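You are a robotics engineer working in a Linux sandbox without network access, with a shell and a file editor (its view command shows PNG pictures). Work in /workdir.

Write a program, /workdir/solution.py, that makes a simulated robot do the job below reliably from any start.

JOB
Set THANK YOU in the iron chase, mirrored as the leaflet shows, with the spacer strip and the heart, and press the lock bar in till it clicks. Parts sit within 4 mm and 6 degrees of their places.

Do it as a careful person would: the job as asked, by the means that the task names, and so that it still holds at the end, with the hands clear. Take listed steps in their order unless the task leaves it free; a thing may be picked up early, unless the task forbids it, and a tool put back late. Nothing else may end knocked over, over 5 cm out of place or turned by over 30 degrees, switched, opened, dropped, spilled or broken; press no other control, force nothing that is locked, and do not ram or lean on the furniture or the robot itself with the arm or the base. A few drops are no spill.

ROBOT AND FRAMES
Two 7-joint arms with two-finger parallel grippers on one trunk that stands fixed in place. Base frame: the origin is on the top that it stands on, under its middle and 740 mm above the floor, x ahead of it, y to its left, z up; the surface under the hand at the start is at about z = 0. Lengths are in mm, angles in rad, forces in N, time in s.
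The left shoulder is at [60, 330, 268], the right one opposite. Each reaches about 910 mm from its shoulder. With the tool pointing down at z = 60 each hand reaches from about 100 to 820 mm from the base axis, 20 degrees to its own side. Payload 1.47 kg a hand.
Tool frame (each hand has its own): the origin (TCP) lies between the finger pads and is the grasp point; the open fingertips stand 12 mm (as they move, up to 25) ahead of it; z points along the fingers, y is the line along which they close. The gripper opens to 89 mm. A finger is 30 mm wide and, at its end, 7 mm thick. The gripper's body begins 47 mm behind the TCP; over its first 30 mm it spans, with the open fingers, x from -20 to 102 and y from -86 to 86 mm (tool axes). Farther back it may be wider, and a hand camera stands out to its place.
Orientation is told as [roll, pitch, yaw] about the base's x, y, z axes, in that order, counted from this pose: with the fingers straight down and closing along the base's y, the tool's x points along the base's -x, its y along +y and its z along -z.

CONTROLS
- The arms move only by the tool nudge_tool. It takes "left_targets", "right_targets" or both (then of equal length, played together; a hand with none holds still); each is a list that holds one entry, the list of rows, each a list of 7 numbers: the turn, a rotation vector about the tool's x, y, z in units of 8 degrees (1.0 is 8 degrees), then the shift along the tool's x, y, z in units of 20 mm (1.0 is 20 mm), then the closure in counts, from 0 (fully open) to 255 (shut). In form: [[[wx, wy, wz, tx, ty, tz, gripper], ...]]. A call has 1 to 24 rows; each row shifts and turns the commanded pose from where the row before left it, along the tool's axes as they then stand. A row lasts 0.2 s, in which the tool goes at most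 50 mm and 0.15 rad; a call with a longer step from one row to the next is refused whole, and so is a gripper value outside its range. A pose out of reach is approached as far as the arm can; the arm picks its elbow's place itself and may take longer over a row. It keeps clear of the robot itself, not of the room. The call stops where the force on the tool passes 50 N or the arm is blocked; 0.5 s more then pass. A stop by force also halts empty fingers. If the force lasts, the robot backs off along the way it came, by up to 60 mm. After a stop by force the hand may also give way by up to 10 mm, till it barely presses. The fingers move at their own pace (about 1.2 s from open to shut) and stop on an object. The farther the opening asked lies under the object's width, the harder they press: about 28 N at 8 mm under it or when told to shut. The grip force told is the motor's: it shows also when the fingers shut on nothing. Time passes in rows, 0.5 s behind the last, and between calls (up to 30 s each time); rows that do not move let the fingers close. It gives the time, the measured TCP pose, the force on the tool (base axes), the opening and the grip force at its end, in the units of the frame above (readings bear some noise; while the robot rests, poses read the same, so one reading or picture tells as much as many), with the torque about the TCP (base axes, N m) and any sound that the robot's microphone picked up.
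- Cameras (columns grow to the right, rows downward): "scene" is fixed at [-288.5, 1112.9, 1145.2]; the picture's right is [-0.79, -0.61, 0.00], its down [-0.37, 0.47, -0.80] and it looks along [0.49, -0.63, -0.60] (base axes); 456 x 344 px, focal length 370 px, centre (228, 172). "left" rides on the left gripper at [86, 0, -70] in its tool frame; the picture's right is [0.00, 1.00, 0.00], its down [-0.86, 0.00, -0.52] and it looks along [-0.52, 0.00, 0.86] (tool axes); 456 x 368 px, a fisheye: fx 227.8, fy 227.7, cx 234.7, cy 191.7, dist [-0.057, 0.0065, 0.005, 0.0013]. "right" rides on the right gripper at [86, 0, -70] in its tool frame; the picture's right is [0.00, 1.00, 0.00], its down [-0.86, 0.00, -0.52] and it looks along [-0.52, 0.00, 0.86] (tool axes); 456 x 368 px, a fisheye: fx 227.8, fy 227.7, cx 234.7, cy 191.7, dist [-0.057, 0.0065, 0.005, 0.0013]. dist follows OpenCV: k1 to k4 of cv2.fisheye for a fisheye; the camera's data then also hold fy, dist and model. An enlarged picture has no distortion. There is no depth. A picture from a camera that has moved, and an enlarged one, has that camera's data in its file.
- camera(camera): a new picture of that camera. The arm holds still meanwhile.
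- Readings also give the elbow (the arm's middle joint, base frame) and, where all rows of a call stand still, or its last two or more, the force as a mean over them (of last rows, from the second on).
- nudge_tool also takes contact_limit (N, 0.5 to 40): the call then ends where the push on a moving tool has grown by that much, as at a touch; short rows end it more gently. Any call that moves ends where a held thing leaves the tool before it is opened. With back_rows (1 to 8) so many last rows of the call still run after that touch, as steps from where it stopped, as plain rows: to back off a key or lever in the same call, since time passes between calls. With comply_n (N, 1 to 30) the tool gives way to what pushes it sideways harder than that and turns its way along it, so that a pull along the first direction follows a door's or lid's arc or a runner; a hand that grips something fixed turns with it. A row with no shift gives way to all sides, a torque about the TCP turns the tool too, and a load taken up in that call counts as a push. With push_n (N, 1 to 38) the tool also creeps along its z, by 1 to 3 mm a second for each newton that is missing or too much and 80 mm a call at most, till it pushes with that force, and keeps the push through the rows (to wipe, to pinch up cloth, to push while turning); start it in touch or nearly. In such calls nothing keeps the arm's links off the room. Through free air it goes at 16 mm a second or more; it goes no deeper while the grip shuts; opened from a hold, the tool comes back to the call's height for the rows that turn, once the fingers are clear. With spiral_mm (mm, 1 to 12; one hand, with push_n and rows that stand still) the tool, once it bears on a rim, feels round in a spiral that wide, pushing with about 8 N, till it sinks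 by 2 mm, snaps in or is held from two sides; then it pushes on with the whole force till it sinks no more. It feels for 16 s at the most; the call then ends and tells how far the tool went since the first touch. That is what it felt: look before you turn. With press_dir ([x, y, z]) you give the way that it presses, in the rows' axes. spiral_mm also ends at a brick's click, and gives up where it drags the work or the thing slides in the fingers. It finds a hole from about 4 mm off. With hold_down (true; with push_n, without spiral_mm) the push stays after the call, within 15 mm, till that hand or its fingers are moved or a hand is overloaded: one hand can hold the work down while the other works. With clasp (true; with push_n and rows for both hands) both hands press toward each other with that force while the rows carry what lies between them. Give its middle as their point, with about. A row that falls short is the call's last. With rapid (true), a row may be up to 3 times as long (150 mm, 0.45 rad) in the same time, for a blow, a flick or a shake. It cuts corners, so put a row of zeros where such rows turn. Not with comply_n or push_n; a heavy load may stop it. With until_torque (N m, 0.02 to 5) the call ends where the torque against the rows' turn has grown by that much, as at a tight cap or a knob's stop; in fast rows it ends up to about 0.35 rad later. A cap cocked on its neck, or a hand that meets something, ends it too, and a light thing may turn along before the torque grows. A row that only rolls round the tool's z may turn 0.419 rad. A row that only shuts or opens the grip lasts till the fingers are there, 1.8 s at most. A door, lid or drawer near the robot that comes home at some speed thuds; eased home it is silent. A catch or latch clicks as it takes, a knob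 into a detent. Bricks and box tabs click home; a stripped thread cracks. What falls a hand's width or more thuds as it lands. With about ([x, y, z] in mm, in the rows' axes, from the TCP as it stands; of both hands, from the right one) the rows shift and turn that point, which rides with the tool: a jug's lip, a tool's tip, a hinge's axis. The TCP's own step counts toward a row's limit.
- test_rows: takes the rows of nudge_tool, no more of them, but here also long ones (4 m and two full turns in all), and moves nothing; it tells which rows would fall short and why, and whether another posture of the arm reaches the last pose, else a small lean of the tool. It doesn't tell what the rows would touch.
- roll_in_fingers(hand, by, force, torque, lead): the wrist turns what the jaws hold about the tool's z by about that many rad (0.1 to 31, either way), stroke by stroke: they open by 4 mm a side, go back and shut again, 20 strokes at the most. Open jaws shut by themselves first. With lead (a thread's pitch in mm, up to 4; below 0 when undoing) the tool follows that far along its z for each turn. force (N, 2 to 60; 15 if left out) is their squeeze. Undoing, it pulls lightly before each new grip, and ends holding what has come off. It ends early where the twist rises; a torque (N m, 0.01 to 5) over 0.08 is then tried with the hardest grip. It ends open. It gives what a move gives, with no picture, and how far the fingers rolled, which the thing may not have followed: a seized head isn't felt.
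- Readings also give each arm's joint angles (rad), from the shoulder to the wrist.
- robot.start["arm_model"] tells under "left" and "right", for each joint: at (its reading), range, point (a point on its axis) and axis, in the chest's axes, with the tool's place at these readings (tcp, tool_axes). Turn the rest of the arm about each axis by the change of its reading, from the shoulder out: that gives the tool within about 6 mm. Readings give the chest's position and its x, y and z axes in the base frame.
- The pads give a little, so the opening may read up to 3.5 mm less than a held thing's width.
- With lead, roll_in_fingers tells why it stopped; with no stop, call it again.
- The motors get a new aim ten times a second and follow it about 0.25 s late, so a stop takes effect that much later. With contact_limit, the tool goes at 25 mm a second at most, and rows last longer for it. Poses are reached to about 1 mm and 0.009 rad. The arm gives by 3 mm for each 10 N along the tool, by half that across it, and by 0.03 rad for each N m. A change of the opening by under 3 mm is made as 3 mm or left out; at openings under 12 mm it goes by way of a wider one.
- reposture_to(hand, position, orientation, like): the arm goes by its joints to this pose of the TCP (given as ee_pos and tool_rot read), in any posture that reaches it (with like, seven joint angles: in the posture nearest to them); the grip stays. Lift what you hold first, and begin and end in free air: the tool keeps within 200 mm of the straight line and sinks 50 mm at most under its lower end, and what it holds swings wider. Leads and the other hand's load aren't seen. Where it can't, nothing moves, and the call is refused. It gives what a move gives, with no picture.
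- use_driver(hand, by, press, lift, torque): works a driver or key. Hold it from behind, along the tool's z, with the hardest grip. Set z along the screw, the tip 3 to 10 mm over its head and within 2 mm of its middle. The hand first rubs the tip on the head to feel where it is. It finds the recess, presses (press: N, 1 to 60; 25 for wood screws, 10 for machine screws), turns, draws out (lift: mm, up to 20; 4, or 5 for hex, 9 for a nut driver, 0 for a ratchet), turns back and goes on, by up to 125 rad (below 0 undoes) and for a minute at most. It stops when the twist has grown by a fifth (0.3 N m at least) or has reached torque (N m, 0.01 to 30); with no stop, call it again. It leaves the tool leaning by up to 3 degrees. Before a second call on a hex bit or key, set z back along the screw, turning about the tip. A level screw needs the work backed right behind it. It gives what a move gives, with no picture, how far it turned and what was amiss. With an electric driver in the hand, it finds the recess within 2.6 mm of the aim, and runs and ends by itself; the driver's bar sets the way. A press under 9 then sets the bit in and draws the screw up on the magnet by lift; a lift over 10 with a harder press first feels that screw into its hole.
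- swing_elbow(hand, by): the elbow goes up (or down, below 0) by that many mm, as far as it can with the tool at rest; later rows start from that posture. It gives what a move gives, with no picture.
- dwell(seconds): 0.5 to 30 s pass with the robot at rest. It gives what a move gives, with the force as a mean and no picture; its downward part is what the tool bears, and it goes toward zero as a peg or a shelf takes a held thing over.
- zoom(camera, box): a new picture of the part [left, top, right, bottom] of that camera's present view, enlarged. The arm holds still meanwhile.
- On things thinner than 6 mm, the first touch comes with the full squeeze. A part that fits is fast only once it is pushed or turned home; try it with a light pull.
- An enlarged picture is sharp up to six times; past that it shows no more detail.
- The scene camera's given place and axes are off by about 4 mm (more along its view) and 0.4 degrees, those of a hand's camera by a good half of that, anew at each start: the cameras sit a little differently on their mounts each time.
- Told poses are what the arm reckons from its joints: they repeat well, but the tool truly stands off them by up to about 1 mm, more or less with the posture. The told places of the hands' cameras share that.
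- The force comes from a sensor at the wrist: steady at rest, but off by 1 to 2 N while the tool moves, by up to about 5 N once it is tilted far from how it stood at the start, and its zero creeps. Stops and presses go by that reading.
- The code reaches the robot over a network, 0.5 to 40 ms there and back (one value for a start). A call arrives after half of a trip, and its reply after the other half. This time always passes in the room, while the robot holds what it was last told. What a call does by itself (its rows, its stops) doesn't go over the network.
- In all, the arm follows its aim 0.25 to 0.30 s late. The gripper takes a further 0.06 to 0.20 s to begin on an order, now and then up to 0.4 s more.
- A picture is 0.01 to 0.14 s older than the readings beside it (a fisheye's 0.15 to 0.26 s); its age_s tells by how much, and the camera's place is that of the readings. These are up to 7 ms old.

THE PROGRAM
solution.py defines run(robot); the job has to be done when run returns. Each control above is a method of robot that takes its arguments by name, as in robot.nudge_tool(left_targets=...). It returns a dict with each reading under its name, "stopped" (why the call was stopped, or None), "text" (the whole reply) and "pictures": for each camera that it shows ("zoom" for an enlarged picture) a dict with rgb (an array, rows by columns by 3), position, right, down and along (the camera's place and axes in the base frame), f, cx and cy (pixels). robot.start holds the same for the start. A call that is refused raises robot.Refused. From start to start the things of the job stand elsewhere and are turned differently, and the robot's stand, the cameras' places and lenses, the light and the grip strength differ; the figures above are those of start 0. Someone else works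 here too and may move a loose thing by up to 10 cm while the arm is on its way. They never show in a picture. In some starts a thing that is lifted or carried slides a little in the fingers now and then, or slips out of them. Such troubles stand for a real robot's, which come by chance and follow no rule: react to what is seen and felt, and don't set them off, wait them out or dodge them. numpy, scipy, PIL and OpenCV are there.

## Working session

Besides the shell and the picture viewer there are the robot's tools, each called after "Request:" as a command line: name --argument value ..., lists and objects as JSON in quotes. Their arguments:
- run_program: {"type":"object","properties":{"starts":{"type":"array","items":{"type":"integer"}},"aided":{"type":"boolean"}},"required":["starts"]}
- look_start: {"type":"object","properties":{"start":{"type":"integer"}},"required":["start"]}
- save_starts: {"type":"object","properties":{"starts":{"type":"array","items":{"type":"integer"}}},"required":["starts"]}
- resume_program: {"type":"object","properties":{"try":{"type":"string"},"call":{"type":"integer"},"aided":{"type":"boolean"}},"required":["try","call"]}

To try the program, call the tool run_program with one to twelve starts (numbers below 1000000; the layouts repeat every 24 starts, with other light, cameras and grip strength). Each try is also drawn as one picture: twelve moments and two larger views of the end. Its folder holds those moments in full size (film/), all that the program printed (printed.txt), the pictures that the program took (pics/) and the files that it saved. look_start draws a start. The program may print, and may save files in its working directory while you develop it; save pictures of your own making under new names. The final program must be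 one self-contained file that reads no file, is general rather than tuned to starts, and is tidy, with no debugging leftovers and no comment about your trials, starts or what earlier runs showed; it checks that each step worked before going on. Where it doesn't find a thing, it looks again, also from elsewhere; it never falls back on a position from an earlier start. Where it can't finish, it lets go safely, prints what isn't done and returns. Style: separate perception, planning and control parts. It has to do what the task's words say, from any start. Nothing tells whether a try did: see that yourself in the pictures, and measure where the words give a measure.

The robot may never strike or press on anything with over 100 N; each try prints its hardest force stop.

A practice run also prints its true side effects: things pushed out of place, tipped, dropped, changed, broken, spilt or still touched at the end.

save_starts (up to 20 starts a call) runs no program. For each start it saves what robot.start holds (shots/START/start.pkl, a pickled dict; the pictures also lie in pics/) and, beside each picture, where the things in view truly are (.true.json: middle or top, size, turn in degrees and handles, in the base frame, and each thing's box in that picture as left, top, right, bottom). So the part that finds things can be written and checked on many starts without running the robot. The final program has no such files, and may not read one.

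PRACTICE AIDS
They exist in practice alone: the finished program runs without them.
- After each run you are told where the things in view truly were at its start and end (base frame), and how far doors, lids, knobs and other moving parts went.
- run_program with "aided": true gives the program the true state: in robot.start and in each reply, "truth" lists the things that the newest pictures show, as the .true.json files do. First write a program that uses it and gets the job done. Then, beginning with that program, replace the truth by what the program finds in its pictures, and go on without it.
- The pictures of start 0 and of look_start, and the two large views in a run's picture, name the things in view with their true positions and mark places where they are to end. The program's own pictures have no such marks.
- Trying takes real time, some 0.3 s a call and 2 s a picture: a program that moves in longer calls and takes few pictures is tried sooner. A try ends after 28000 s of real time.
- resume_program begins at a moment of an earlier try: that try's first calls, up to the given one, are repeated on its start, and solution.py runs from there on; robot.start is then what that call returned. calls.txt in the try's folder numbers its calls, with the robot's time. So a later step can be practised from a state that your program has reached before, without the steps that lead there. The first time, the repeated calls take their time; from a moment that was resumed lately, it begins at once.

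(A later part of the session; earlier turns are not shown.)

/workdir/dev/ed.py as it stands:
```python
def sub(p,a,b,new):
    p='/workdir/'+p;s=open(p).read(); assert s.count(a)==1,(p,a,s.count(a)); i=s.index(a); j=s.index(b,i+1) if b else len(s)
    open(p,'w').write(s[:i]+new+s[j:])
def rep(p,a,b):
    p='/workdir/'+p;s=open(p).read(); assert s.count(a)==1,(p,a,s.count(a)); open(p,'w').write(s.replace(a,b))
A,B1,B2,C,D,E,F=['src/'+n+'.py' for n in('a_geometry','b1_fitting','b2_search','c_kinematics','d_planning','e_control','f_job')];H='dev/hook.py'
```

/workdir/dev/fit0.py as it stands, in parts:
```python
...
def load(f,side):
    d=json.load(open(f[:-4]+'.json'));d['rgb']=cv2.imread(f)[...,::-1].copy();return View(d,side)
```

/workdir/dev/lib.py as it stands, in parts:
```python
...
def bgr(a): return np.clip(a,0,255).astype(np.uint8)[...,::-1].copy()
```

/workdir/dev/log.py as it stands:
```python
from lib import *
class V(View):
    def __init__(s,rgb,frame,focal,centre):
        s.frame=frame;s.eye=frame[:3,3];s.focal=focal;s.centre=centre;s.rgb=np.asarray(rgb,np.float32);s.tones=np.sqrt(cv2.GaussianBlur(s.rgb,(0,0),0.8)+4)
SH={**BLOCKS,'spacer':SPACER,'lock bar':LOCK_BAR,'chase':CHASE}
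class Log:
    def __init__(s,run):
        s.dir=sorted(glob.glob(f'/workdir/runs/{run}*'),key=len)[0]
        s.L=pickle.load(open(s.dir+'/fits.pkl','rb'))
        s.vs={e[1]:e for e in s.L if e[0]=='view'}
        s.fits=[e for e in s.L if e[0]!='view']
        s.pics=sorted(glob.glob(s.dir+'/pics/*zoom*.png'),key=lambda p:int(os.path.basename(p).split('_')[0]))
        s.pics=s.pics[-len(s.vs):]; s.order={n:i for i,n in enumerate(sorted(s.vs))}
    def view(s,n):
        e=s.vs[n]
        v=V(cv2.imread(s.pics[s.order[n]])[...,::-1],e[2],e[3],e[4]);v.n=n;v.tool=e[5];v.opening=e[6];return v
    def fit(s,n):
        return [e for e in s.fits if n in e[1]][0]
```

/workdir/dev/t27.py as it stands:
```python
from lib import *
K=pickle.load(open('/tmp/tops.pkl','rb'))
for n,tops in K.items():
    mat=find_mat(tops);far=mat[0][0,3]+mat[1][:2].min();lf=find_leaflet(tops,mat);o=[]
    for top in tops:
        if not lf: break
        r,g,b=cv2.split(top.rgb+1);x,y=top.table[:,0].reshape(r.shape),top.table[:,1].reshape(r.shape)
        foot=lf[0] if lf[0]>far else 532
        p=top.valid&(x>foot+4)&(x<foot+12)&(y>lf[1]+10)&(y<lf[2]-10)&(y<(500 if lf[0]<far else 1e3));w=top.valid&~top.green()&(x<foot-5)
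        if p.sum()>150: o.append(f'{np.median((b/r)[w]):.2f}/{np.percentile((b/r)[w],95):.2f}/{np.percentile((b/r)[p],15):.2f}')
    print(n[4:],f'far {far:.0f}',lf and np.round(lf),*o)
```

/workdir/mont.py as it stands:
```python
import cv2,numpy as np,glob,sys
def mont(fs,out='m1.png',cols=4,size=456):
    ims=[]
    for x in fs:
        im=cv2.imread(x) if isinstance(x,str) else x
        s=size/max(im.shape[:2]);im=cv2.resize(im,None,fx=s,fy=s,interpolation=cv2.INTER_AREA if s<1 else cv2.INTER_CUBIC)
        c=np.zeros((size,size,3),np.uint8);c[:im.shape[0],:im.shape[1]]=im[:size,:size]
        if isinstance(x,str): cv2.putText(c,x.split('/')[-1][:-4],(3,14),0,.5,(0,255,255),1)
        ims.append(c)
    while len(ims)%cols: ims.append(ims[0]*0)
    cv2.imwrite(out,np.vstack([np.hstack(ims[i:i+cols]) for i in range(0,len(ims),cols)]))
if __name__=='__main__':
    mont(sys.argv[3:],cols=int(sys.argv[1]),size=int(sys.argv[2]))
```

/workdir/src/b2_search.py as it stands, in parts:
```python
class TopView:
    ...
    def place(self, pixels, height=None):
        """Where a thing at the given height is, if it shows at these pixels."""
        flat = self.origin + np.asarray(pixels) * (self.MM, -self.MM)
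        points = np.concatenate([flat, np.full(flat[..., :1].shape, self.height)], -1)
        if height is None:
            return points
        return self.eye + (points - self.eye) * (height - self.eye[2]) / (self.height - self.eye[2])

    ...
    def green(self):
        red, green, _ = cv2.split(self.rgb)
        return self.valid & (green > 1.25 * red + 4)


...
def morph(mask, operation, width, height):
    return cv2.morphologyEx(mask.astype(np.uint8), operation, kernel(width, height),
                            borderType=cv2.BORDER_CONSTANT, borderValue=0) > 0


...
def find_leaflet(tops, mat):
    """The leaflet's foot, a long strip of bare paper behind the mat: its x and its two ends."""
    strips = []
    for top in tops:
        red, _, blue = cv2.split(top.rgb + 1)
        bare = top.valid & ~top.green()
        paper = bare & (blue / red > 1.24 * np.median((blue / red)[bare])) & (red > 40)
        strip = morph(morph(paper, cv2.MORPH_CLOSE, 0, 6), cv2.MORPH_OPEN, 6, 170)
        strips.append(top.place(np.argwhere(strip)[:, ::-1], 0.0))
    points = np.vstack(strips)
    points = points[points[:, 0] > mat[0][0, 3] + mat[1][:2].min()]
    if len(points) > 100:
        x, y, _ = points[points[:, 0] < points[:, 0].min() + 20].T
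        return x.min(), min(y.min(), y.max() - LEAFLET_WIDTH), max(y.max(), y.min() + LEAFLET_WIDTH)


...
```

```bash
cd /workdir; sed -n 1,79p src/b2_search.py; cd dev; python3 t27.py | cut -c1-100; cat t25.py
```

```text
class TopView:
    """Pictures taken from one place, laid side by side as a plan of the level `height`.

    Columns run along the base's x and rows against its y, so nothing is mirrored.
    """
    MM = 2.0

    def __init__(self, views, low, high, height=26.0, boxes=()):
        self.views, self.height, self.boxes = views, height, boxes
        self.eye = views[0].eye
        self.origin = np.array([low[0], high[1]], float)
        columns, rows = ((np.array(high) - low) / self.MM).astype(int)
        cells = np.stack(np.meshgrid(np.arange(columns), np.arange(rows)), -1)
        grid, self.table = self.place(cells), self.place(cells, 0.0).reshape(-1, 3)
        self.rgb = np.zeros((rows, columns, 3), np.float32)
        self.valid = np.zeros((rows, columns), bool)
        for view in views:
            pixels = view.project(grid)
            shown = view.shows(pixels)
            blur = 0.35 * self.MM * view.pixels_per_mm(grid[rows // 2, columns // 2])
            rgb = sample(cv2.GaussianBlur(view.rgb, (0, 0), np.clip(blur, 0.4, 4)), pixels)
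            both = shown & self.valid
            if both.sum() > 100:
                rgb *= np.median((self.rgb[both] + 2) / (rgb[both] + 2), axis=0)
            self.rgb[shown & ~both] = rgb[shown & ~both]
            self.valid |= shown
        self.valid &= ~hidden(grid.reshape(-1, 3), self.eye, boxes).reshape(rows, columns)
        self.tones = np.sqrt(self.rgb + 4)

    def place(self, pixels, height=None):
        """Where a thing at the given height is, if it shows at these pixels."""
        flat = self.origin + np.asarray(pixels) * (self.MM, -self.MM)
        points = np.concatenate([flat, np.full(flat[..., :1].shape, self.height)], -1)
        if height is None:
            return points
        return self.eye + (points - self.eye) * (height - self.eye[2]) / (self.height - self.eye[2])

    def behind(self, boxes):
        """The pixels at which one of the boxes stands in front of the table."""
        return hidden(self.table, self.eye, boxes).reshape(self.valid.shape)

    def without(self, boxes):
        """A copy in which the table behind the boxes is left out."""
        other = copy(self)
        other.valid = self.valid & ~self.behind(boxes)
        return other

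    def green(self):
        red, green, _ = cv2.split(self.rgb)
        return self.valid & (green > 1.25 * red + 4)


def kernel(width, height):
    return np.ones((int(height / TopView.MM) | 1, int(width / TopView.MM) | 1), np.uint8)


def morph(mask, operation, width, height):
    return cv2.morphologyEx(mask.astype(np.uint8), operation, kernel(width, height),
                            borderType=cv2.BORDER_CONSTANT, borderValue=0) > 0


def find_mat(tops):
    """The mat as a pose and half its size, or None."""
    points = np.vstack([top.place(np.argwhere(morph(top.green(), cv2.MORPH_OPEN, 30, 30))[:, ::-1],
                                  MAT_TOP)[:, :2] for top in tops])
    if len(points) < 1000:
        return None
    cells = np.round((points - points.min(0)) / 10).astype(int)
    coarse = np.zeros(cells.max(0) + 1, np.uint8)
    coarse[tuple(cells.T)] = 1
    _, labels, stats, _ = cv2.connectedComponentsWithStats(coarse)
    areas = stats[labels[tuple(cells.T)], cv2.CC_STAT_AREA]
    middle, size, angle = cv2.minAreaRect(points[areas > 0.2 * areas.max()].astype(np.float32))
    return (pose((*middle, MAT_TOP / 2), rotation(np.radians(angle) * Z)),
            np.array([*size, MAT_TOP]) / 2)


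start1 far 458 [487. 182. 605.] 0.60/1.19/0.87 0.58/0.94/0.86
start13 far 448 [ 487. -142.  283.] 0.61/0.93/0.89 0.59/0.95/0.85
start19 far 458 [ 472. -398.  601.] 0.63/2.06/0.50 0.61/0.98/0.44 0.60/1.64/0.49 0.44/0.93/0.55
start2 far 508 [537. 129. 552.] 0.70/1.62/0.99 0.68/0.99/0.99
start3 far 510 [548.  60. 481.] 0.70/1.32/0.98 0.68/0.96/0.98
start6 far 452 [ 493. -232.  234.] 0.64/0.99/0.89 0.65/1.05/0.96
start12 far 500 [536. 129. 550.] 0.60/0.96/0.82 0.59/0.91/0.82
start10 far 499 [533.  81. 503.] 0.71/1.32/0.97 0.69/0.95/0.98
start16 far 458 [489.  27. 449.] 0.70/1.22/0.95 0.67/1.00/0.99 0.65/1.09/0.92
start43 far 460 [ 480. -391.  603.] 0.63/1.42/0.46 0.61/0.99/0.42 0.55/1.22/0.42 0.41/0.84/0.52
start50 far 506 [538. 129. 552.] 0.56/0.92/0.78 0.54/0.80/0.79
start61 far 448 [ 489. -137.  287.] 0.61/0.92/0.88 0.66/1.06/0.95
start9 far 457 [493. 224. 654.] 0.64/1.25/0.90 0.63/0.97/0.90
start25 far 458 [489. 180. 605.] 0.60/0.96/0.89 0.61/1.13/0.90
start26 far 507 [535. 127. 550.] 0.58/0.87/0.87 0.59/1.06/0.86
start27 far 510 [548.  60. 483.] 0.59/0.84/0.85 0.59/1.00/0.85
start28 far 506 [531.  32. 456.] 0.56/0.78/0.80 0.56/0.91/0.71 0.55/0.95/0.61
start29 far 508 [540. 129. 552.] 0.55/0.79/0.78 0.55/0.93/0.78
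start31 far 458 [491. -25. 537.] 0.63/0.89/0.58 0.65/1.21/0.77 0.60/1.13/0.55
start32 far 510 [544.  23. 448.] 0.49/0.72/0.74 0.49/0.86/0.74 0.55/0.98/0.82
start33 far 456 [ 459. -633.   19.] 0.58/1.61/0.28 0.34/0.79/0.08 0.47/1.04/0.12
start34 far 500 [533.  82. 503.] 0.58/0.81/0.83 0.58/0.97/0.81
start35 far 457 [487.  26. 450.] 0.61/0.90/0.89 0.62/1.12/0.88 0.59/1.07/0.85
start36 far 502 [538. 131. 552.] 0.61/0.95/0.89 0.61/1.02/0.88
start37 far 450 [ 489. -140.  284.] 0.64/0.94/0.92 0.61/0.98/0.87
from log import *
def tops_of(run):
    L=Log(run);ns=sorted(L.vs);vs=[L.view(n) for n in ns[:18]];groups={}
    for v in vs: groups.setdefault(tuple(v.tool[:3,3].round(-1)),[]).append(v)
    out=[]
    for g in list(groups.values())[:4]:
        g=g[-4:];y=np.sign(g[0].eye[1])*(165 if abs(g[0].eye[1])<300 else 495)
        out.append(TopView(g,(10,y-270),(620,y+270),boxes=placed(g[0].tool, grown(finger_boxes(g[0].opening), 1.2)+ [box((-22, -90, -90), (22, 90, -46))])))
    return out
if __name__=='__main__':
    tops=tops_of(sys.argv[1]);ims=[]
    for top in tops[:2]:
        bright = top.rgb.max(2);greyness = top.rgb.min(2) / (bright + 1)
        wood = np.median(greyness[top.valid & ~top.green()])
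        paper = top.valid & (greyness > np.clip(1.42 * wood, 0.68, 0.76)) & (bright > 45)
        strip = morph(morph(paper, cv2.MORPH_CLOSE, 0, 6), cv2.MORPH_OPEN, 0, 160)
        im=bgr(top.rgb);m=im.copy();m[paper]=(255,0,0);m[strip]=(0,0,255);ims+=[im,m];print(wood)
    mont(ims,'/workdir/m1.png',4,400)
```

```bash
cd /workdir/dev; cat > t28.py <<'E'
from lib import *
K=pickle.load(open('/tmp/tops.pkl','rb'))
ims=[]
for n in sys.argv[1:]:
    tops=K['st'+n] if 'st'+n in K else [v for k,v in K.items() if k.endswith('start'+n)][0]
    for top in tops[:4]:
        red,_,blue=cv2.split(top.rgb+1);bare=top.valid&~top.green()
        paper = bare & (blue / red > 1.24 * np.median((blue / red)[bare])) & (red > 40)
        strip = morph(morph(paper, cv2.MORPH_CLOSE, 0, 6), cv2.MORPH_OPEN, 6, 170)
        im=bgr(top.rgb);m=im.copy();m[strip]=(m[strip]*0.5+np.array((0,0,127))).astype(np.uint8);ims+=[m]
mont(ims,'/workdir/m1.png',4,330)
E
python3 t28.py 19 33 31
```

```text
(no output)
```

View /workdir/m1.png

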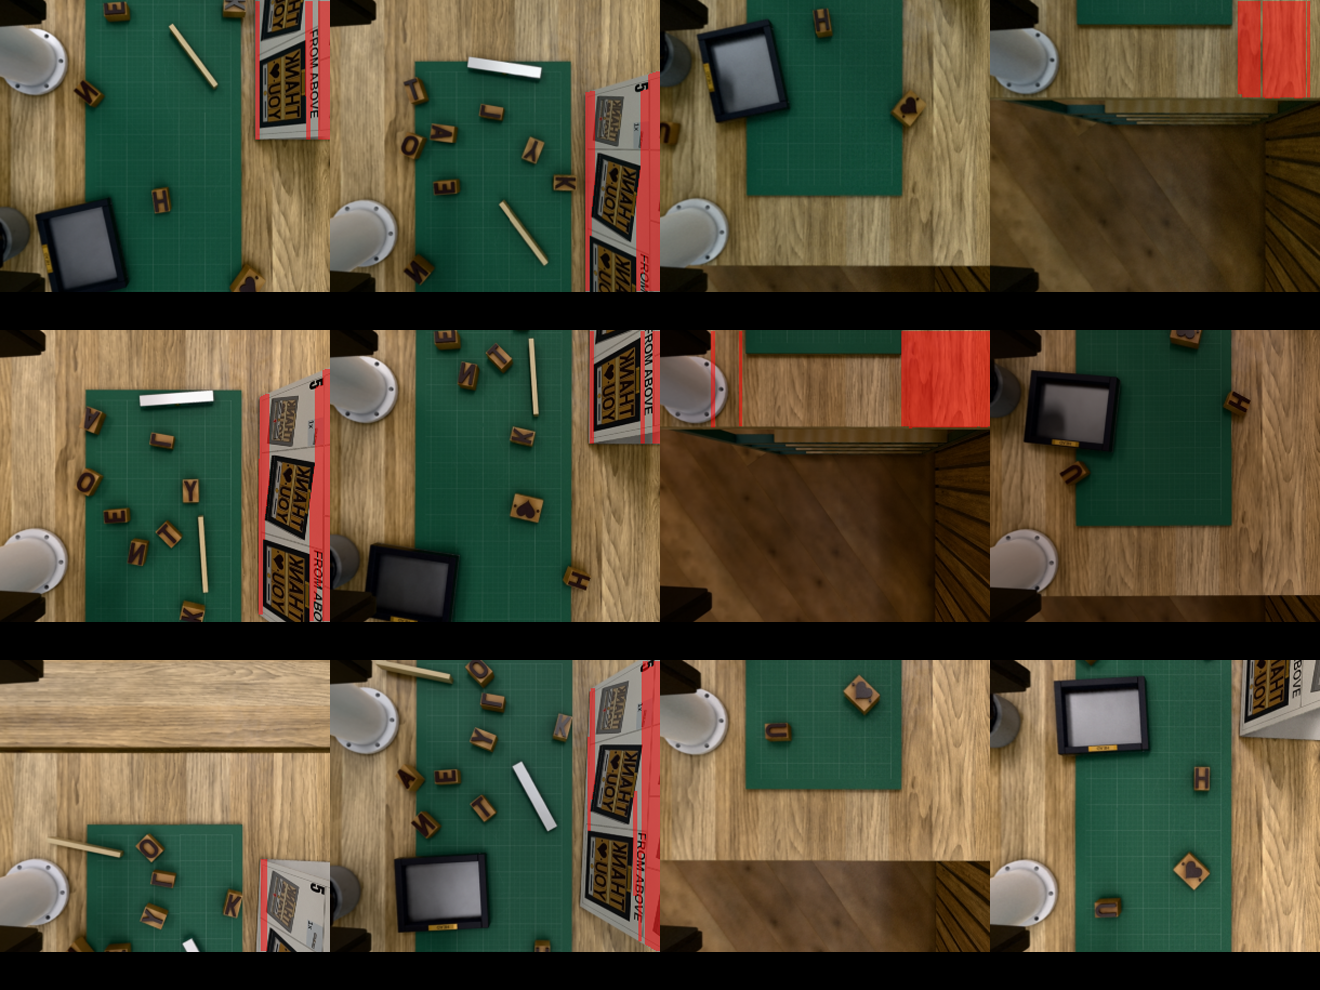

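```bash
cd /workdir/dev; cat > e1.py <<'E'
from ed import *
rep(B2,'''        bare = top.valid & ~top.green()
        paper = bare & (blue / red > 1.24 * np.median((blue / red)[bare])) & (red > 40)
        strip = morph(morph(paper, cv2.MORPH_CLOSE, 0, 6), cv2.MORPH_OPEN, 6, 170)
        strips.append(top.place(np.argwhere(strip)[:, ::-1], 0.0))
    points = np.vstack(strips)
''','''        bare = top.valid & ~top.green()
        on_mat = morph(morph(top.green(), cv2.MORPH_OPEN, 20, 20), cv2.MORPH_CLOSE, 200, 200)
        wood = bare & ~on_mat & morph(on_mat, cv2.MORPH_DILATE, 80, 80)
        if wood.sum() > 500:
            paper = bare & (blue / red > 1.26 * np.percentile((blue / red)[wood], 40)) & (red > 40)
            strip = morph(morph(paper, cv2.MORPH_CLOSE, 0, 6), cv2.MORPH_OPEN, 6, 170)
            strips.append(top.place(np.argwhere(strip)[:, ::-1], 0.0))
    points = np.vstack(strips)
''')
rep(B2,'''    strips = []
    for top in tops:
        red, _, blue''','''    strips = [np.zeros((0, 3))]
    for top in tops:
        red, _, blue''')
E
python3 e1.py; python3 t27.py | cut -c1-45; grep -n -i "leaflet" ../src/*.py
```

```text
start1 far 458 [487. 180. 605.] 0.60/1.19/0.8
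start13 far 448 [ 487. -142.  283.] 0.61/0.93
start19 far 458 [485. 180. 605.] 0.62/2.03/0.
start2 far 508 [537. 129. 552.] 0.70/1.62/0.9
start3 far 510 [548.  60. 481.] 0.70/1.32/0.9
start6 far 452 [ 491. -232.  189.] 0.64/0.99/
start12 far 500 [536. 129. 552.] 0.60/0.96/0.
start10 far 499 [533.  83. 504.] 0.71/1.32/0.
start16 far 458 [487.  27. 449.] 0.70/1.22/0.
start43 far 460 [489. 180. 605.] 0.62/1.41/0.
start50 far 506 [538. 129. 552.] 0.56/0.92/0.
start61 far 448 [ 489. -140.  286.] 0.61/0.92
start9 far 457 [493. 224. 656.] 0.64/1.25/0.9
start25 far 458 [489. 180. 607.] 0.60/0.96/0.
start26 far 507 [535. 127. 550.] 0.58/0.87/0.
start27 far 510 [548.  60. 483.] 0.59/0.84/0.
start28 far 506 [531.  32. 456.] 0.56/0.78/0.
start29 far 508 [540. 129. 552.] 0.55/0.79/0.
start31 far 458 [491. -23. 537.] 0.63/0.89/0.
start32 far 510 [544.  21. 449.] 0.49/0.72/0.
start33 far 456 [493. 222. 654.] 0.57/0.92/0.
start34 far 500 [533.  82. 505.] 0.58/0.81/0.
start35 far 457 [487.  26. 450.] 0.61/0.90/0.
start36 far 502 [538. 131. 552.] 0.61/0.95/0.
start37 far 450 [ 489. -140.  284.] 0.64/0.94
../src/a_geometry.py:204:LEAFLET_WIDTH = 420.0
../src/a_geometry.py:206:# The leaflet's steps: lines from the head to the foot, each from right to left (mirrored).
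../src/b2_search.py:80:def find_leaflet(tops, mat):
../src/b2_search.py:81:    """The leaflet's foot, a long strip of bare paper behind the mat: its x and its two ends."""
../src/b2_search.py:96:        return x.min(), min(y.min(), y.max() - LEAFLET_WIDTH), max(y.max(), y.min() + LEAFLET_WIDTH)
../src/d_planning.py:9:        self.leaflet = None
../src/d_planning.py:88:    def leaflet_boxes(self):
../src/d_planning.py:89:        """The room behind the leaflet's front, which leans back by about 35 degrees."""
../src/d_planning.py:90:        if not self.leaflet:
../src/d_planning.py:92:        x, low, high = self.leaflet
../src/d_planning.py:105:                + self.leaflet_boxes() + self.robot_boxes(near) + self.things(without))
../src/d_planning.py:116:        done, taken = set(self.seated), self.leaflet_boxes()
../src/d_planning.py:281:        others = (self.world.things(shape) + self.world.leaflet_boxes()
../src/d_planning.py:451:        obstacles = grown([TABLE], 36) + self.world.leaflet_boxes() + self.world.things(carried)
../src/f_job.py:88:        top = top.without(world.leaflet_boxes())
../src/f_job.py:104:                    world.leaflet = world.mat and find_leaflet(tops, world.mat) or world.leaflet
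../src/f_job.py:119:                known = world.loose_boxes() + world.leaflet_boxes() + world.robot_boxes(top.eye)
```

```bash
cd /workdir; cat src/f_job.py
```

```text
# =============================================================================
# The job
# =============================================================================

class Job:
    def __init__(self, robot):
        self.hands = {side: Hand(robot, side) for side in ("left", "right")}
        self.cameras = {side: Camera(robot, hand) for side, hand in self.hands.items()}
        self.world = World([hand.arm.base for hand in self.hands.values()])
        self.planner = Planner(self.world, [arm for hand in self.hands.values()
                                            for arm in hand.arms.values()])
        self.active = self.hands["left"]
        self.locked = False

    # ------------------------------------------------------------- getting about

    def other(self, hand):
        return self.hands["right" if hand.side == "left" else "left"]

    def check_load(self, hand):
        """Notes where a part fell, if it has left the fingers."""
        if hand.part and not hand.holds():
            shape, frame = hand.part, hand.part_pose()
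            hand.part = hand.grasp = None
            self.world.lose(shape, frame[:3, 3])
            raise Trouble(f"the {shape.name} slipped out")

    def way(self, hand, before, stops, boxes, carried):
        """A route to the first stop that the arm can take after the poses `before`, and from
        which it can go on to the other stops."""
        for route in self.planner.routes(hand.arm, [hand.aim, *before][-1], hand.joints[6],
                                         stops[0], boxes, carried):
            if hand.can_follow(before, route, stops[1:]):
                return route
        self.planner.failures[hand.arm].append(stops[-1])
        raise Trouble("the arm does not get there")

    def travel(self, hand, *stops):
        """Brings the tool to the first of the stops."""
        arrived = hand.follow(self.way(hand, [], stops, hand.boxes(), hand.part))
        self.check_load(hand)
        if not arrived:
            self.planner.failures[hand.arm].append(stops[-1])
            raise Trouble("the arm was held up")

    def go_aside(self, hand, radius, height):
        """Swings the hand out to its own side, if it can without spinning the tool."""
        yaw = tool_yaw(hand.aim) - hand.arm.polar(hand.aim[:3, 3])[1]
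        for rise, spin in product((0, 40), (0, 1.5, -1.5, np.pi)):
            with suppress(Trouble):
                if rise and not spin:
                    hand.shift(rise * Z + 40 * X)
                return self.travel(hand, hand.arm.aside(radius, height, yaw + spin))
        raise Trouble("the arm does not get out of the way")

    def change_tuck(self, hand, tuck):
        if hand.arm.tuck != tuck:
            self.go_aside(hand, 300, 180)
            if not all(map(hand.reposture, hand.arms[tuck].turnover(hand.joints))):
                raise Trouble("the wrist does not turn over")

    def park(self, hand):
        self.change_tuck(hand, 0)
        if distance(hand.pose, hand.arm.aside(480, 340, 0))[0] > 30:
            self.go_aside(hand, 480, 340)

    def use(self, arm):
        """Makes room for the arm and turns its wrist as needed; gives its hand."""
        self.active = self.hands[arm.side]
        self.park(self.other(self.active))
        self.change_tuck(self.active, arm.tuck)
        return self.active

    def go_to_look(self, target, eyes):
        """Brings a camera to one of the eyes; gives that camera, or None."""
        for arm, tool in self.planner.viewpoints(target, eyes, self.active.arm)[:10]:
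            with suppress(Trouble):
                self.use(arm).set_opening(FULLY_OPEN)
                self.travel(self.active, tool)
                return self.cameras[arm.side]

    # ------------------------------------------------------------- finding things

    def sightings(self, camera, top, thorough):
        world = self.world
        top = top.without(world.leaflet_boxes())
        return camera.find_parts(top, world.robot_boxes(top.eye), world.supports, thorough)

    def survey(self, thorough):
        """Looks the whole table over from above, each hand on its own side."""
        world, tops, sightings = self.world, [], []
        for side, span in product(self.hands, (165, 495)):
            y = np.sign(self.hands[side].arm.base[1]) * span
            with suppress(Trouble):
                hand, camera = self.use(self.hands[side].arms[0]), self.cameras[side]
                hand.set_opening(FULLY_OPEN)
                self.travel(hand, tool_pose((400, y, 470), np.pi, 0.12) @ pose(-CAMERA_IN_TOOL[:3, 3]))
                camera.calibrate()
                tops.append(camera.top_view((10, y - 270), (620, y + 270)))
                if not world.seated:
                    world.mat = find_mat(tops) or world.mat
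                    world.leaflet = world.mat and find_leaflet(tops, world.mat) or world.leaflet
                if world.mat:
                    sightings += self.sightings(camera, tops[-1], thorough)
        world.take_in(sightings)

    def look_around(self, point, wanted):
        """Looks at the table around a point; a wanted block may also lie toppled there."""
        world = self.world
        camera = self.go_to_look(point * (1, 1, 0), [
            (point[0] + dx, point[1] + dy, 310)
            for dx, dy in ((0, 0), (70, 0), (140, 0), (-70, 0), (70, 90), (70, -90))])
        if camera:
            top = camera.top_view(point[:2] - 170, point[:2] + 170)
            world.take_in(self.sightings(camera, top, True))
            if wanted.relief and not world.knows(wanted):
                known = world.loose_boxes() + world.leaflet_boxes() + world.robot_boxes(top.eye)
                if world.knows(CHASE):
                    known += placed(world.chase, chase_boxes()[1:] + world.contents())
                world.take_in(find_toppled(top, wanted, top.behind(grown(known, 2)), world.supports))

    def search(self, shape):
        """Looks for a part where it was lost, then over the whole table, then bit by bit."""
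        world = self.world
        if shape in world.lost:
            self.look_around(world.lost[shape], shape)
        if not world.knows(shape):
            self.survey(thorough=True)
        points = np.array(list(product((220.0, 450.0), range(-560, 561, 280), [0])))
        order = np.argsort(np.linalg.norm(points - world.lost.get(shape, MEETING), axis=1))
        for point in points[order] if world.mat else []:
            if not world.knows(shape):
                self.look_around(point, shape)
        if not world.knows(shape):
            raise DeadEnd(f"the {shape.name} is nowhere to be seen")

    def find(self, shape):
        """Makes sure that the world has a pose for the part that is good enough to plan with."""
        world = self.world
        if not world.knows(shape):
            self.search(shape)
        if shape in world.glimpsed:
            world.glimpsed.remove(shape)
            if shape is CHASE:
                self.look_at_chase()
            elif world.misfit(shape) < 2:
                self.check_seats([shape])
            elif shape.face and upper_axis(world.loose[shape])[2] == 0:
                self.find_face(shape)

    def inspect(self, camera, shape, guess):
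        """Measures a loose part from where the hand stands."""
        frame = camera.measure(shape, guess, self.world.supports, self.world.things(shape))
        if frame is None:
            self.world.refute(shape, guess[:3, 3])
            raise Trouble(f"the {shape.name} is not where it was")
        self.world.loose[shape] = frame

    def look_from(self, target, offsets):
        """Brings a camera to one of the offsets from the target; gives that camera."""
        camera = self.go_to_look(target, [target + offset for offset in offsets])
        if camera is None:
            raise Trouble("no camera gets near enough")
        return camera

    def find_face(self, shape):
        """Looks at one of the two sides that may be the face of a part that lies on a side."""
        frame = self.world.loose[shape]
        face = frame[:3, 2]
        camera = self.look_from(frame[:3, 3], [175 * Z + 125 * sign * face + shift * np.cross(face, Z)
                                               for sign in (1, -1) for shift in (0, 50, -50)])
        self.inspect(camera, shape, frame)

    def locate_chase(self, hand, from_above=False):
        """Measures the chase from where the hand stands."""
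        world = self.world
        boxes = grown(placed(hand.pose, hand.load_boxes()) + world.loose_boxes(), 1.5)
        frame = self.cameras[hand.side].measure_chase(world.chase, world.contents(), boxes, from_above)
        if frame is None:
            world.glimpsed.add(CHASE)
            if from_above:
                world.refute(CHASE, world.chase[:3, 3])
            raise Trouble("the chase is not where it was")
        world.chase = frame

    def look_at_chase(self):
        camera = self.look_from(self.world.chase[:3, 3], [(dx, dy, 200) for dx, dy in (
            (0, 0), (50, 0), (-50, 0), (0, 50), (0, -50), (100, 0))])
        self.locate_chase(camera.hand, from_above=True)
        return camera

    def check_grasp(self, hand):
        """Measures how the part sits in the fingers."""
        self.check_load(hand)
        grasp = self.cameras[hand.side].measure_held(hand.part, hand.grasp)
        if grasp is None:
            raise Trouble(f"the {hand.part.name} does not sit in the fingers as it should")
        hand.grasp = grasp

    # ------------------------------------------------------------- handling parts

    def approach(self, shape):
        """Brings a hand over the part and measures it from there; gives the transfer to make,
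        or None if there is no way to take the part."""
        world = self.world
        for _ in range(4):
            options = self.planner.transfers(shape, world.loose[shape])
            if not options:
                return None
            plan = options[0]
            hand, tool = self.use(plan.arm), plan.frame @ plan.grasp
            hand.set_opening(max(plan.opening, 50))
            self.travel(hand, standoff(plan.frame, plan.grasp), tool)
            self.planner.failures[plan.arm].append(tool)
            self.inspect(self.cameras[hand.side], shape, plan.frame)
            self.planner.failures[plan.arm].pop()
            frame = world.loose[shape]
            shift, angle = distance(frame, plan.frame)
            still = self.planner.pickups(plan.arm, shape, frame, [(plan.grasp, 0.0)])
            if still and shift < 12 and angle < 0.2:
                plan, tool = replace(still[0], goal=plan.goal), frame @ plan.grasp
                self.way(hand, [tool, pose(45 * Z) @ tool], self.planner.stops(shape, plan),
                         hand.boxes() + placed(inverse(plan.grasp), shape.boxes), shape)
                return plan
        raise Trouble(f"the {shape.name} does not stay in place")

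    def pick(self, hand, shape, plan):
        tool, up = plan.frame @ plan.grasp, plan.frame[:3, :3] @ upper_axis(plan.frame)
        hand.set_opening(plan.opening)
        if not (hand.follow([pose(40 * up) @ tool, pose(24 * up) @ tool], 15)
                and hand.feel([tool], 5.0, 4.0) and hand.grip(shape, plan.grasp)):
            hand.part = hand.grasp = None
            hand.set_opening(plan.opening)
            hand.shift(STANDOFF * up)
            self.world.refute(shape, plan.frame[:3, 3])
            self.planner.failures[plan.arm].append(tool)
            raise Trouble(f"the fingers missed the {shape.name}")
        del self.world.loose[shape]
        hand.follow([pose(10 * up) @ hand.aim, pose(10 * up + 35 * Z) @ hand.aim], 12)
        self.check_load(hand)

    def drag(self, shape):
        """Draws a part out of a tight spot, with the shut fingertips on its top."""
        world, start = self.world, self.world.loose[shape]
        way, pokes = self.planner.way_out(shape, self.active.arm)
        world.lose(shape, start[:3, 3])
        hand, tool = self.bring_fingertips(pokes, f"there is no way to take the {shape.name}")
        self.inspect(self.cameras[hand.side], shape, start)
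        tool = world.loose[shape] @ inverse(start) @ tool
        hand.feel([pose(10 * Z) @ tool], 4.0, 5.0)
        if not hand.feel([pose(-5 * Z) @ tool], 3.0, 1.5):
            hand.follow([pose(way) @ hand.aim], 3.0, push_n=4.0)
        hand.shift(STANDOFF * Z, 12)
        world.lose(shape, start[:3, 3] + way)

    def put_down(self, hand, goal):
        """Sets the held part down on the mat, by feel."""
        shape = hand.part
        self.travel(hand, pose(45 * Z) @ goal @ hand.grasp, goal @ hand.grasp)
        with suppress(Trouble):
            self.check_grasp(hand)
        self.check_load(hand)
        free = hand.feel([pose(8 * Z) @ goal @ hand.grasp], 5.0, 5.0)
        self.check_load(hand)
        if not free and hand.part_pose()[2, 3] > goal[2, 3] + 11:
            hand.shift(35 * Z)
            self.world.blocked.append(goal)
            raise Trouble(f"something lies where the {shape.name} was to go")
        hand.feel([pose(-1.5 * Z) @ goal @ hand.grasp], 4.0, 1.5)
        self.check_load(hand)
        self.world.loose[shape] = hand.release(14)
        hand.shift(STANDOFF * Z)

    def stage(self, hand):
        """Sets the held part down where it can be taken up again."""
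        goal = self.planner.resting_place(hand.arm, hand.part, hand.grasp)
        if goal is None:
            raise Trouble(f"no place for the {hand.part.name}")
        self.put_down(hand, goal)

    def pass_over(self, giver):
        """The other hand takes the strip by the side that is to be up, and sets it down."""
        shape, taker = giver.part, self.other(giver)
        offer, grasp = self.planner.meeting(shape, giver.side, giver.grasp)
        self.travel(giver, offer)
        self.check_grasp(giver)
        frame = giver.part_pose()
        taker.set_opening(grip_width(shape, grasp) + 30)
        self.travel(taker, frame @ grasp @ pose(-150 * Z), frame @ grasp)
        taker.follow([frame @ grasp @ pose(-STANDOFF * Z)], 25)
        frame = self.cameras[taker.side].measure_offered(
            shape, frame, placed(giver.pose, grown(finger_boxes(giver.opening), 4.0)))
        taken = (frame is not None and taker.follow([frame @ grasp @ pose(-30 * Z)], 15)
                 and taker.feel([frame @ grasp], 5.0, 4.0) and taker.grip(shape, grasp))
        leaver = giver if taken else taker
        leaver.part = leaver.grasp = None
        leaver.set_opening(55)
        leaver.follow([leaver.aim @ pose(-150 * Z)], 25)
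        self.use(self.other(leaver).arm)
        if not taken:
            raise Trouble(f"the other hand missed the {shape.name}")
        self.stage(taker)

    def over_slot(self, hand, offset, dip=0.0):
        """The tool's pose with its part at an offset from the slot, the right end lower by `dip`."""
        return self.world.chase @ pose(offset) @ slot_of(hand.part) @ turn(dip * Y) @ hand.grasp

    def offset(self, hand):
        """Where the held part is, counted from its slot."""
        return (inverse(self.world.chase @ slot_of(hand.part)) @ hand.part_pose())[:3, 3]

    def sink(self, hand, spot, height, dip=0.0):
        """Lowers the held part by feel; tells whether it got about as far down as asked."""
        if not hand.feel([self.over_slot(hand, (*spot[:2], height), dip)], 4.0, 2.0):
            self.check_load(hand)
            if self.offset(hand)[2] > max(height + 3, 7):
                return False
            hand.shift(1.0 * Z)
        return True

    def slide(self, hand, axis, back):
        """Slides the held part along an axis of the chase till it touches, and then a little back."""
        direction = self.world.chase[:3, axis]
        hand.feel([pose((4.5 - self.offset(hand)[axis]) * direction) @ hand.aim], 4.0, 0.7)
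        self.check_load(hand)
        hand.shift(-back * direction)

    def lower(self, hand, height):
        """Brings the held part down beside its neighbours, and up to them.

        A part with little room first rides just over the rim till it touches the far side of
        its gap; the spacer, which has rim at both ends, dips its right end for that.
        """
        shape, spot = hand.part, self.planner.entry(hand.part)
        dip = 0.07 * (shape is SPACER)
        hand.follow([self.over_slot(hand, spot + 29 * Z, dip)], 10)
        if any(shape is line[-1] for line in LINES):
            axis = int(shape is LOCK_BAR)
            if not self.sink(hand, spot, RIM_HEIGHT + (0 if dip else 2), dip):
                return False
            self.slide(hand, axis, PLAY[axis] / 2)
            spot = self.offset(hand)
        if not self.sink(hand, spot, height):
            return False
        if shape.relief:
            self.slide(hand, 1, 0.5)
            self.slide(hand, 0, 0.3)
        return True

    def seat(self, hand):
        """Puts the held part in its slot, measuring both from just above it."""
        shape, entry = hand.part, self.planner.entry(hand.part)
        self.travel(hand, self.over_slot(hand, entry + HOVER * Z), self.over_slot(hand, entry + 8 * Z))
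        for _ in range(3):
            self.check_grasp(hand)
            self.locate_chase(hand)
            height, = self.planner.release_heights(shape, [hand.grasp])
            if height == np.inf:
                raise Trouble(f"the {shape.name} has slid too far in the fingers")
            if np.linalg.norm(self.offset(hand) - entry - HOVER * Z) < 8:
                if self.lower(hand, height + 0.3):
                    self.world.loose[shape] = pose(-self.offset(hand)[2] * Z) @ hand.release(4.5)
                    self.world.glimpsed.add(shape)
                    hand.shift(35 * self.world.chase[:3, 2], 10)
                    return
                hand.shift((HOVER - self.offset(hand)[2]) * self.world.chase[:3, 2], 10)
            hand.follow([self.over_slot(hand, entry + HOVER * Z)], 15)
        self.world.glimpsed.add(CHASE)
        raise Trouble(f"the {shape.name} does not go in")

    def bring_fingertips(self, pokes, complaint):
        """Brings shut fingertips over the first of the pokes that they get to: (hand, tool pose)."""
        for arm, tool in pokes[:10]:
            with suppress(Trouble):
                hand = self.use(arm)
                hand.set_opening(0)
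                self.travel(hand, pose(45 * Z) @ tool, tool)
                return hand, tool
        raise Trouble(complaint)

    def touch_down(self, y, height, yaws):
        """Sets shut fingertips on what lies at about that height on the bed's middle line."""
        world = self.world
        pokes = self.planner.pokes(world.chase @ pose((0, y, BED_Z + height)), yaws, self.active.arm)
        hand, tool = self.bring_fingertips(pokes, "the fingertips do not reach into the chase")
        tool = inverse(world.chase) @ tool
        self.locate_chase(hand)
        hand.feel([world.chase @ pose(14 * Z) @ tool], 4.0, 5.0)
        hand.feel([world.chase @ pose(-6 * Z) @ tool], 3.0, 1.5)
        return hand

    def push_spacer(self, gap):
        """Pushes the spacer, and with it the first line, up to the head.

        The fingers' flat narrow sides do it just over the floor, where they cannot tip it.
        """
        world, way = self.world, gap + 5
        y = slot_of(SPACER)[1, 3] - SPACER.half[1] - FINGER_HALF_WIDTH - way
        hand = self.touch_down(y, 0.0, (np.pi / 2, -np.pi / 2))
        _, ahead, up = world.chase[:3, :3].T
        near = pose((way - 4) * ahead) @ hand.aim
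        for lift in (2.0, 3.5, 5.0):
            hand.shift((lift - (hand.aim - near)[:3, 3] @ up) * up)
            if hand.feel([pose(lift * up) @ near], 4.0, 2.0):
                hand.feel([pose(9 * ahead) @ hand.aim], 4.0, 0.7)
                break
        hand.shift(-4 * ahead)
        hand.shift(STANDOFF * up, 12)
        world.loose[SPACER] = world.chase @ slot_of(SPACER)
        world.glimpsed.add(SPACER)

    def press_bar(self):
        """Presses the lock bar down, and notes if it clicks."""
        world = self.world
        clicks = sum(hand.clicks for hand in self.hands.values())
        y = slot_of(LOCK_BAR)[1, 3] + world.seated[LOCK_BAR][1]
        hand = self.touch_down(y, LOCK_BAR.size[2], (0, np.pi))
        up = world.chase[:3, 2]
        self.locked = (sum(hand.clicks for hand in self.hands.values()) > clicks
                       or hand.press(-up, PRESS_LIMIT))
        hand.shift(STANDOFF * up, 10)
        if not self.locked:
            self.check_seats([LOCK_BAR])
            raise Trouble("the lock bar does not click")

    def check_seats(self, shapes):
        """Looks from above where parts have come to lie; each counts as set if that is its slot."""
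        world, camera = self.world, self.look_at_chase()
        for shape in shapes:
            world.seated.pop(shape, None)
            self.inspect(camera, shape,
                         world.chase @ pose(0.4 * self.planner.entry(shape)) @ slot_of(shape))
            if world.misfit(shape) > 1:
                world.glimpsed.discard(shape)
                raise Trouble(f"the {shape.name} does not lie flat in its slot")
            world.count_as_set(shape)

    # ------------------------------------------------------------- the whole

    def transfer(self, shape):
        """Takes the part and brings it nearer to its slot; tells whether it is in the chase now."""
        plan = self.approach(shape)
        if plan is None:
            self.drag(shape)
            return False
        hand = self.active
        self.pick(hand, shape, plan)
        if plan.goal is not None:
            self.put_down(hand, plan.goal)
        elif shape in STRIPS and upper_axis(plan.frame)[2] < 1:
            self.pass_over(hand)
        else:
            self.seat(hand)
            return True
        return False

    def advance(self, shape):
        """Does the next thing that a part needs to come to its slot."""
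        world = self.world
        self.find(shape)
        if shape in world.seated:
            return
        if self.locked:
            raise DeadEnd(f"the {shape.name} is out of place in the locked chase")
        if (shape is SPACER and world.spacer_gap() is not None) or self.transfer(shape):
            if shape is SPACER and world.spacer_gap() is not None:
                self.push_spacer(world.spacer_gap())
            self.check_seats(STEPS[-2::-1] if shape is STEPS[-2] else [shape])

    def empty_hands(self):
        """Sets down whatever the hands hold: at a good place, or else where they are."""
        for hand in self.hands.values():
            for _ in range(8):
                with suppress(Trouble):
                    if hand.part:
                        self.stage(hand)
            if hand.part:
                hand.feel([pose(-hand.pose[2, 3] * Z) @ hand.aim], 4.0, 4.0)
                if hand.part.corners(hand.part_pose())[:, 2].min() > 40:
                    raise DeadEnd(f"there is no safe place to let go of the {hand.part.name}")
                self.world.lose(hand.part, hand.release(14)[:3, 3])
                hand.shift(STANDOFF * Z)

    def to_do(self):
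        return [shape for shape in STEPS if shape not in self.world.seated]

    def run(self):
        self.survey(thorough=False)
        if not all(map(self.world.knows, (*BLOCKS.values(), *STRIPS, CHASE))):
            self.survey(thorough=True)
        tries = Counter()
        while self.to_do() or not self.locked:
            shape = (self.to_do() or STEPS[-1:])[0]
            tries[shape] += 1
            if tries[shape] > 24:
                raise DeadEnd(f"the {shape.name} does not come to its place")
            try:
                self.find(CHASE)
                if self.to_do():
                    self.advance(shape)
                else:
                    self.press_bar()
                    self.check_seats(STEPS)
            except Trouble as trouble:
                print(f"Again: {trouble}.")
                self.empty_hands()


def run(robot):
    job = Job(robot)
    try:
        job.run()
        print("THANK YOU is set and locked.")
    except (DeadEnd, robot.Refused) as reason:
        left = [shape.name for shape in job.to_do()] + ["the click"] * (not job.locked)
        print(f"Not done: {', '.join(left)}; {reason}.")
    with suppress(DeadEnd):
        job.empty_hands()
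        for hand in job.hands.values():
            with suppress(Trouble):
                job.park(hand)
```

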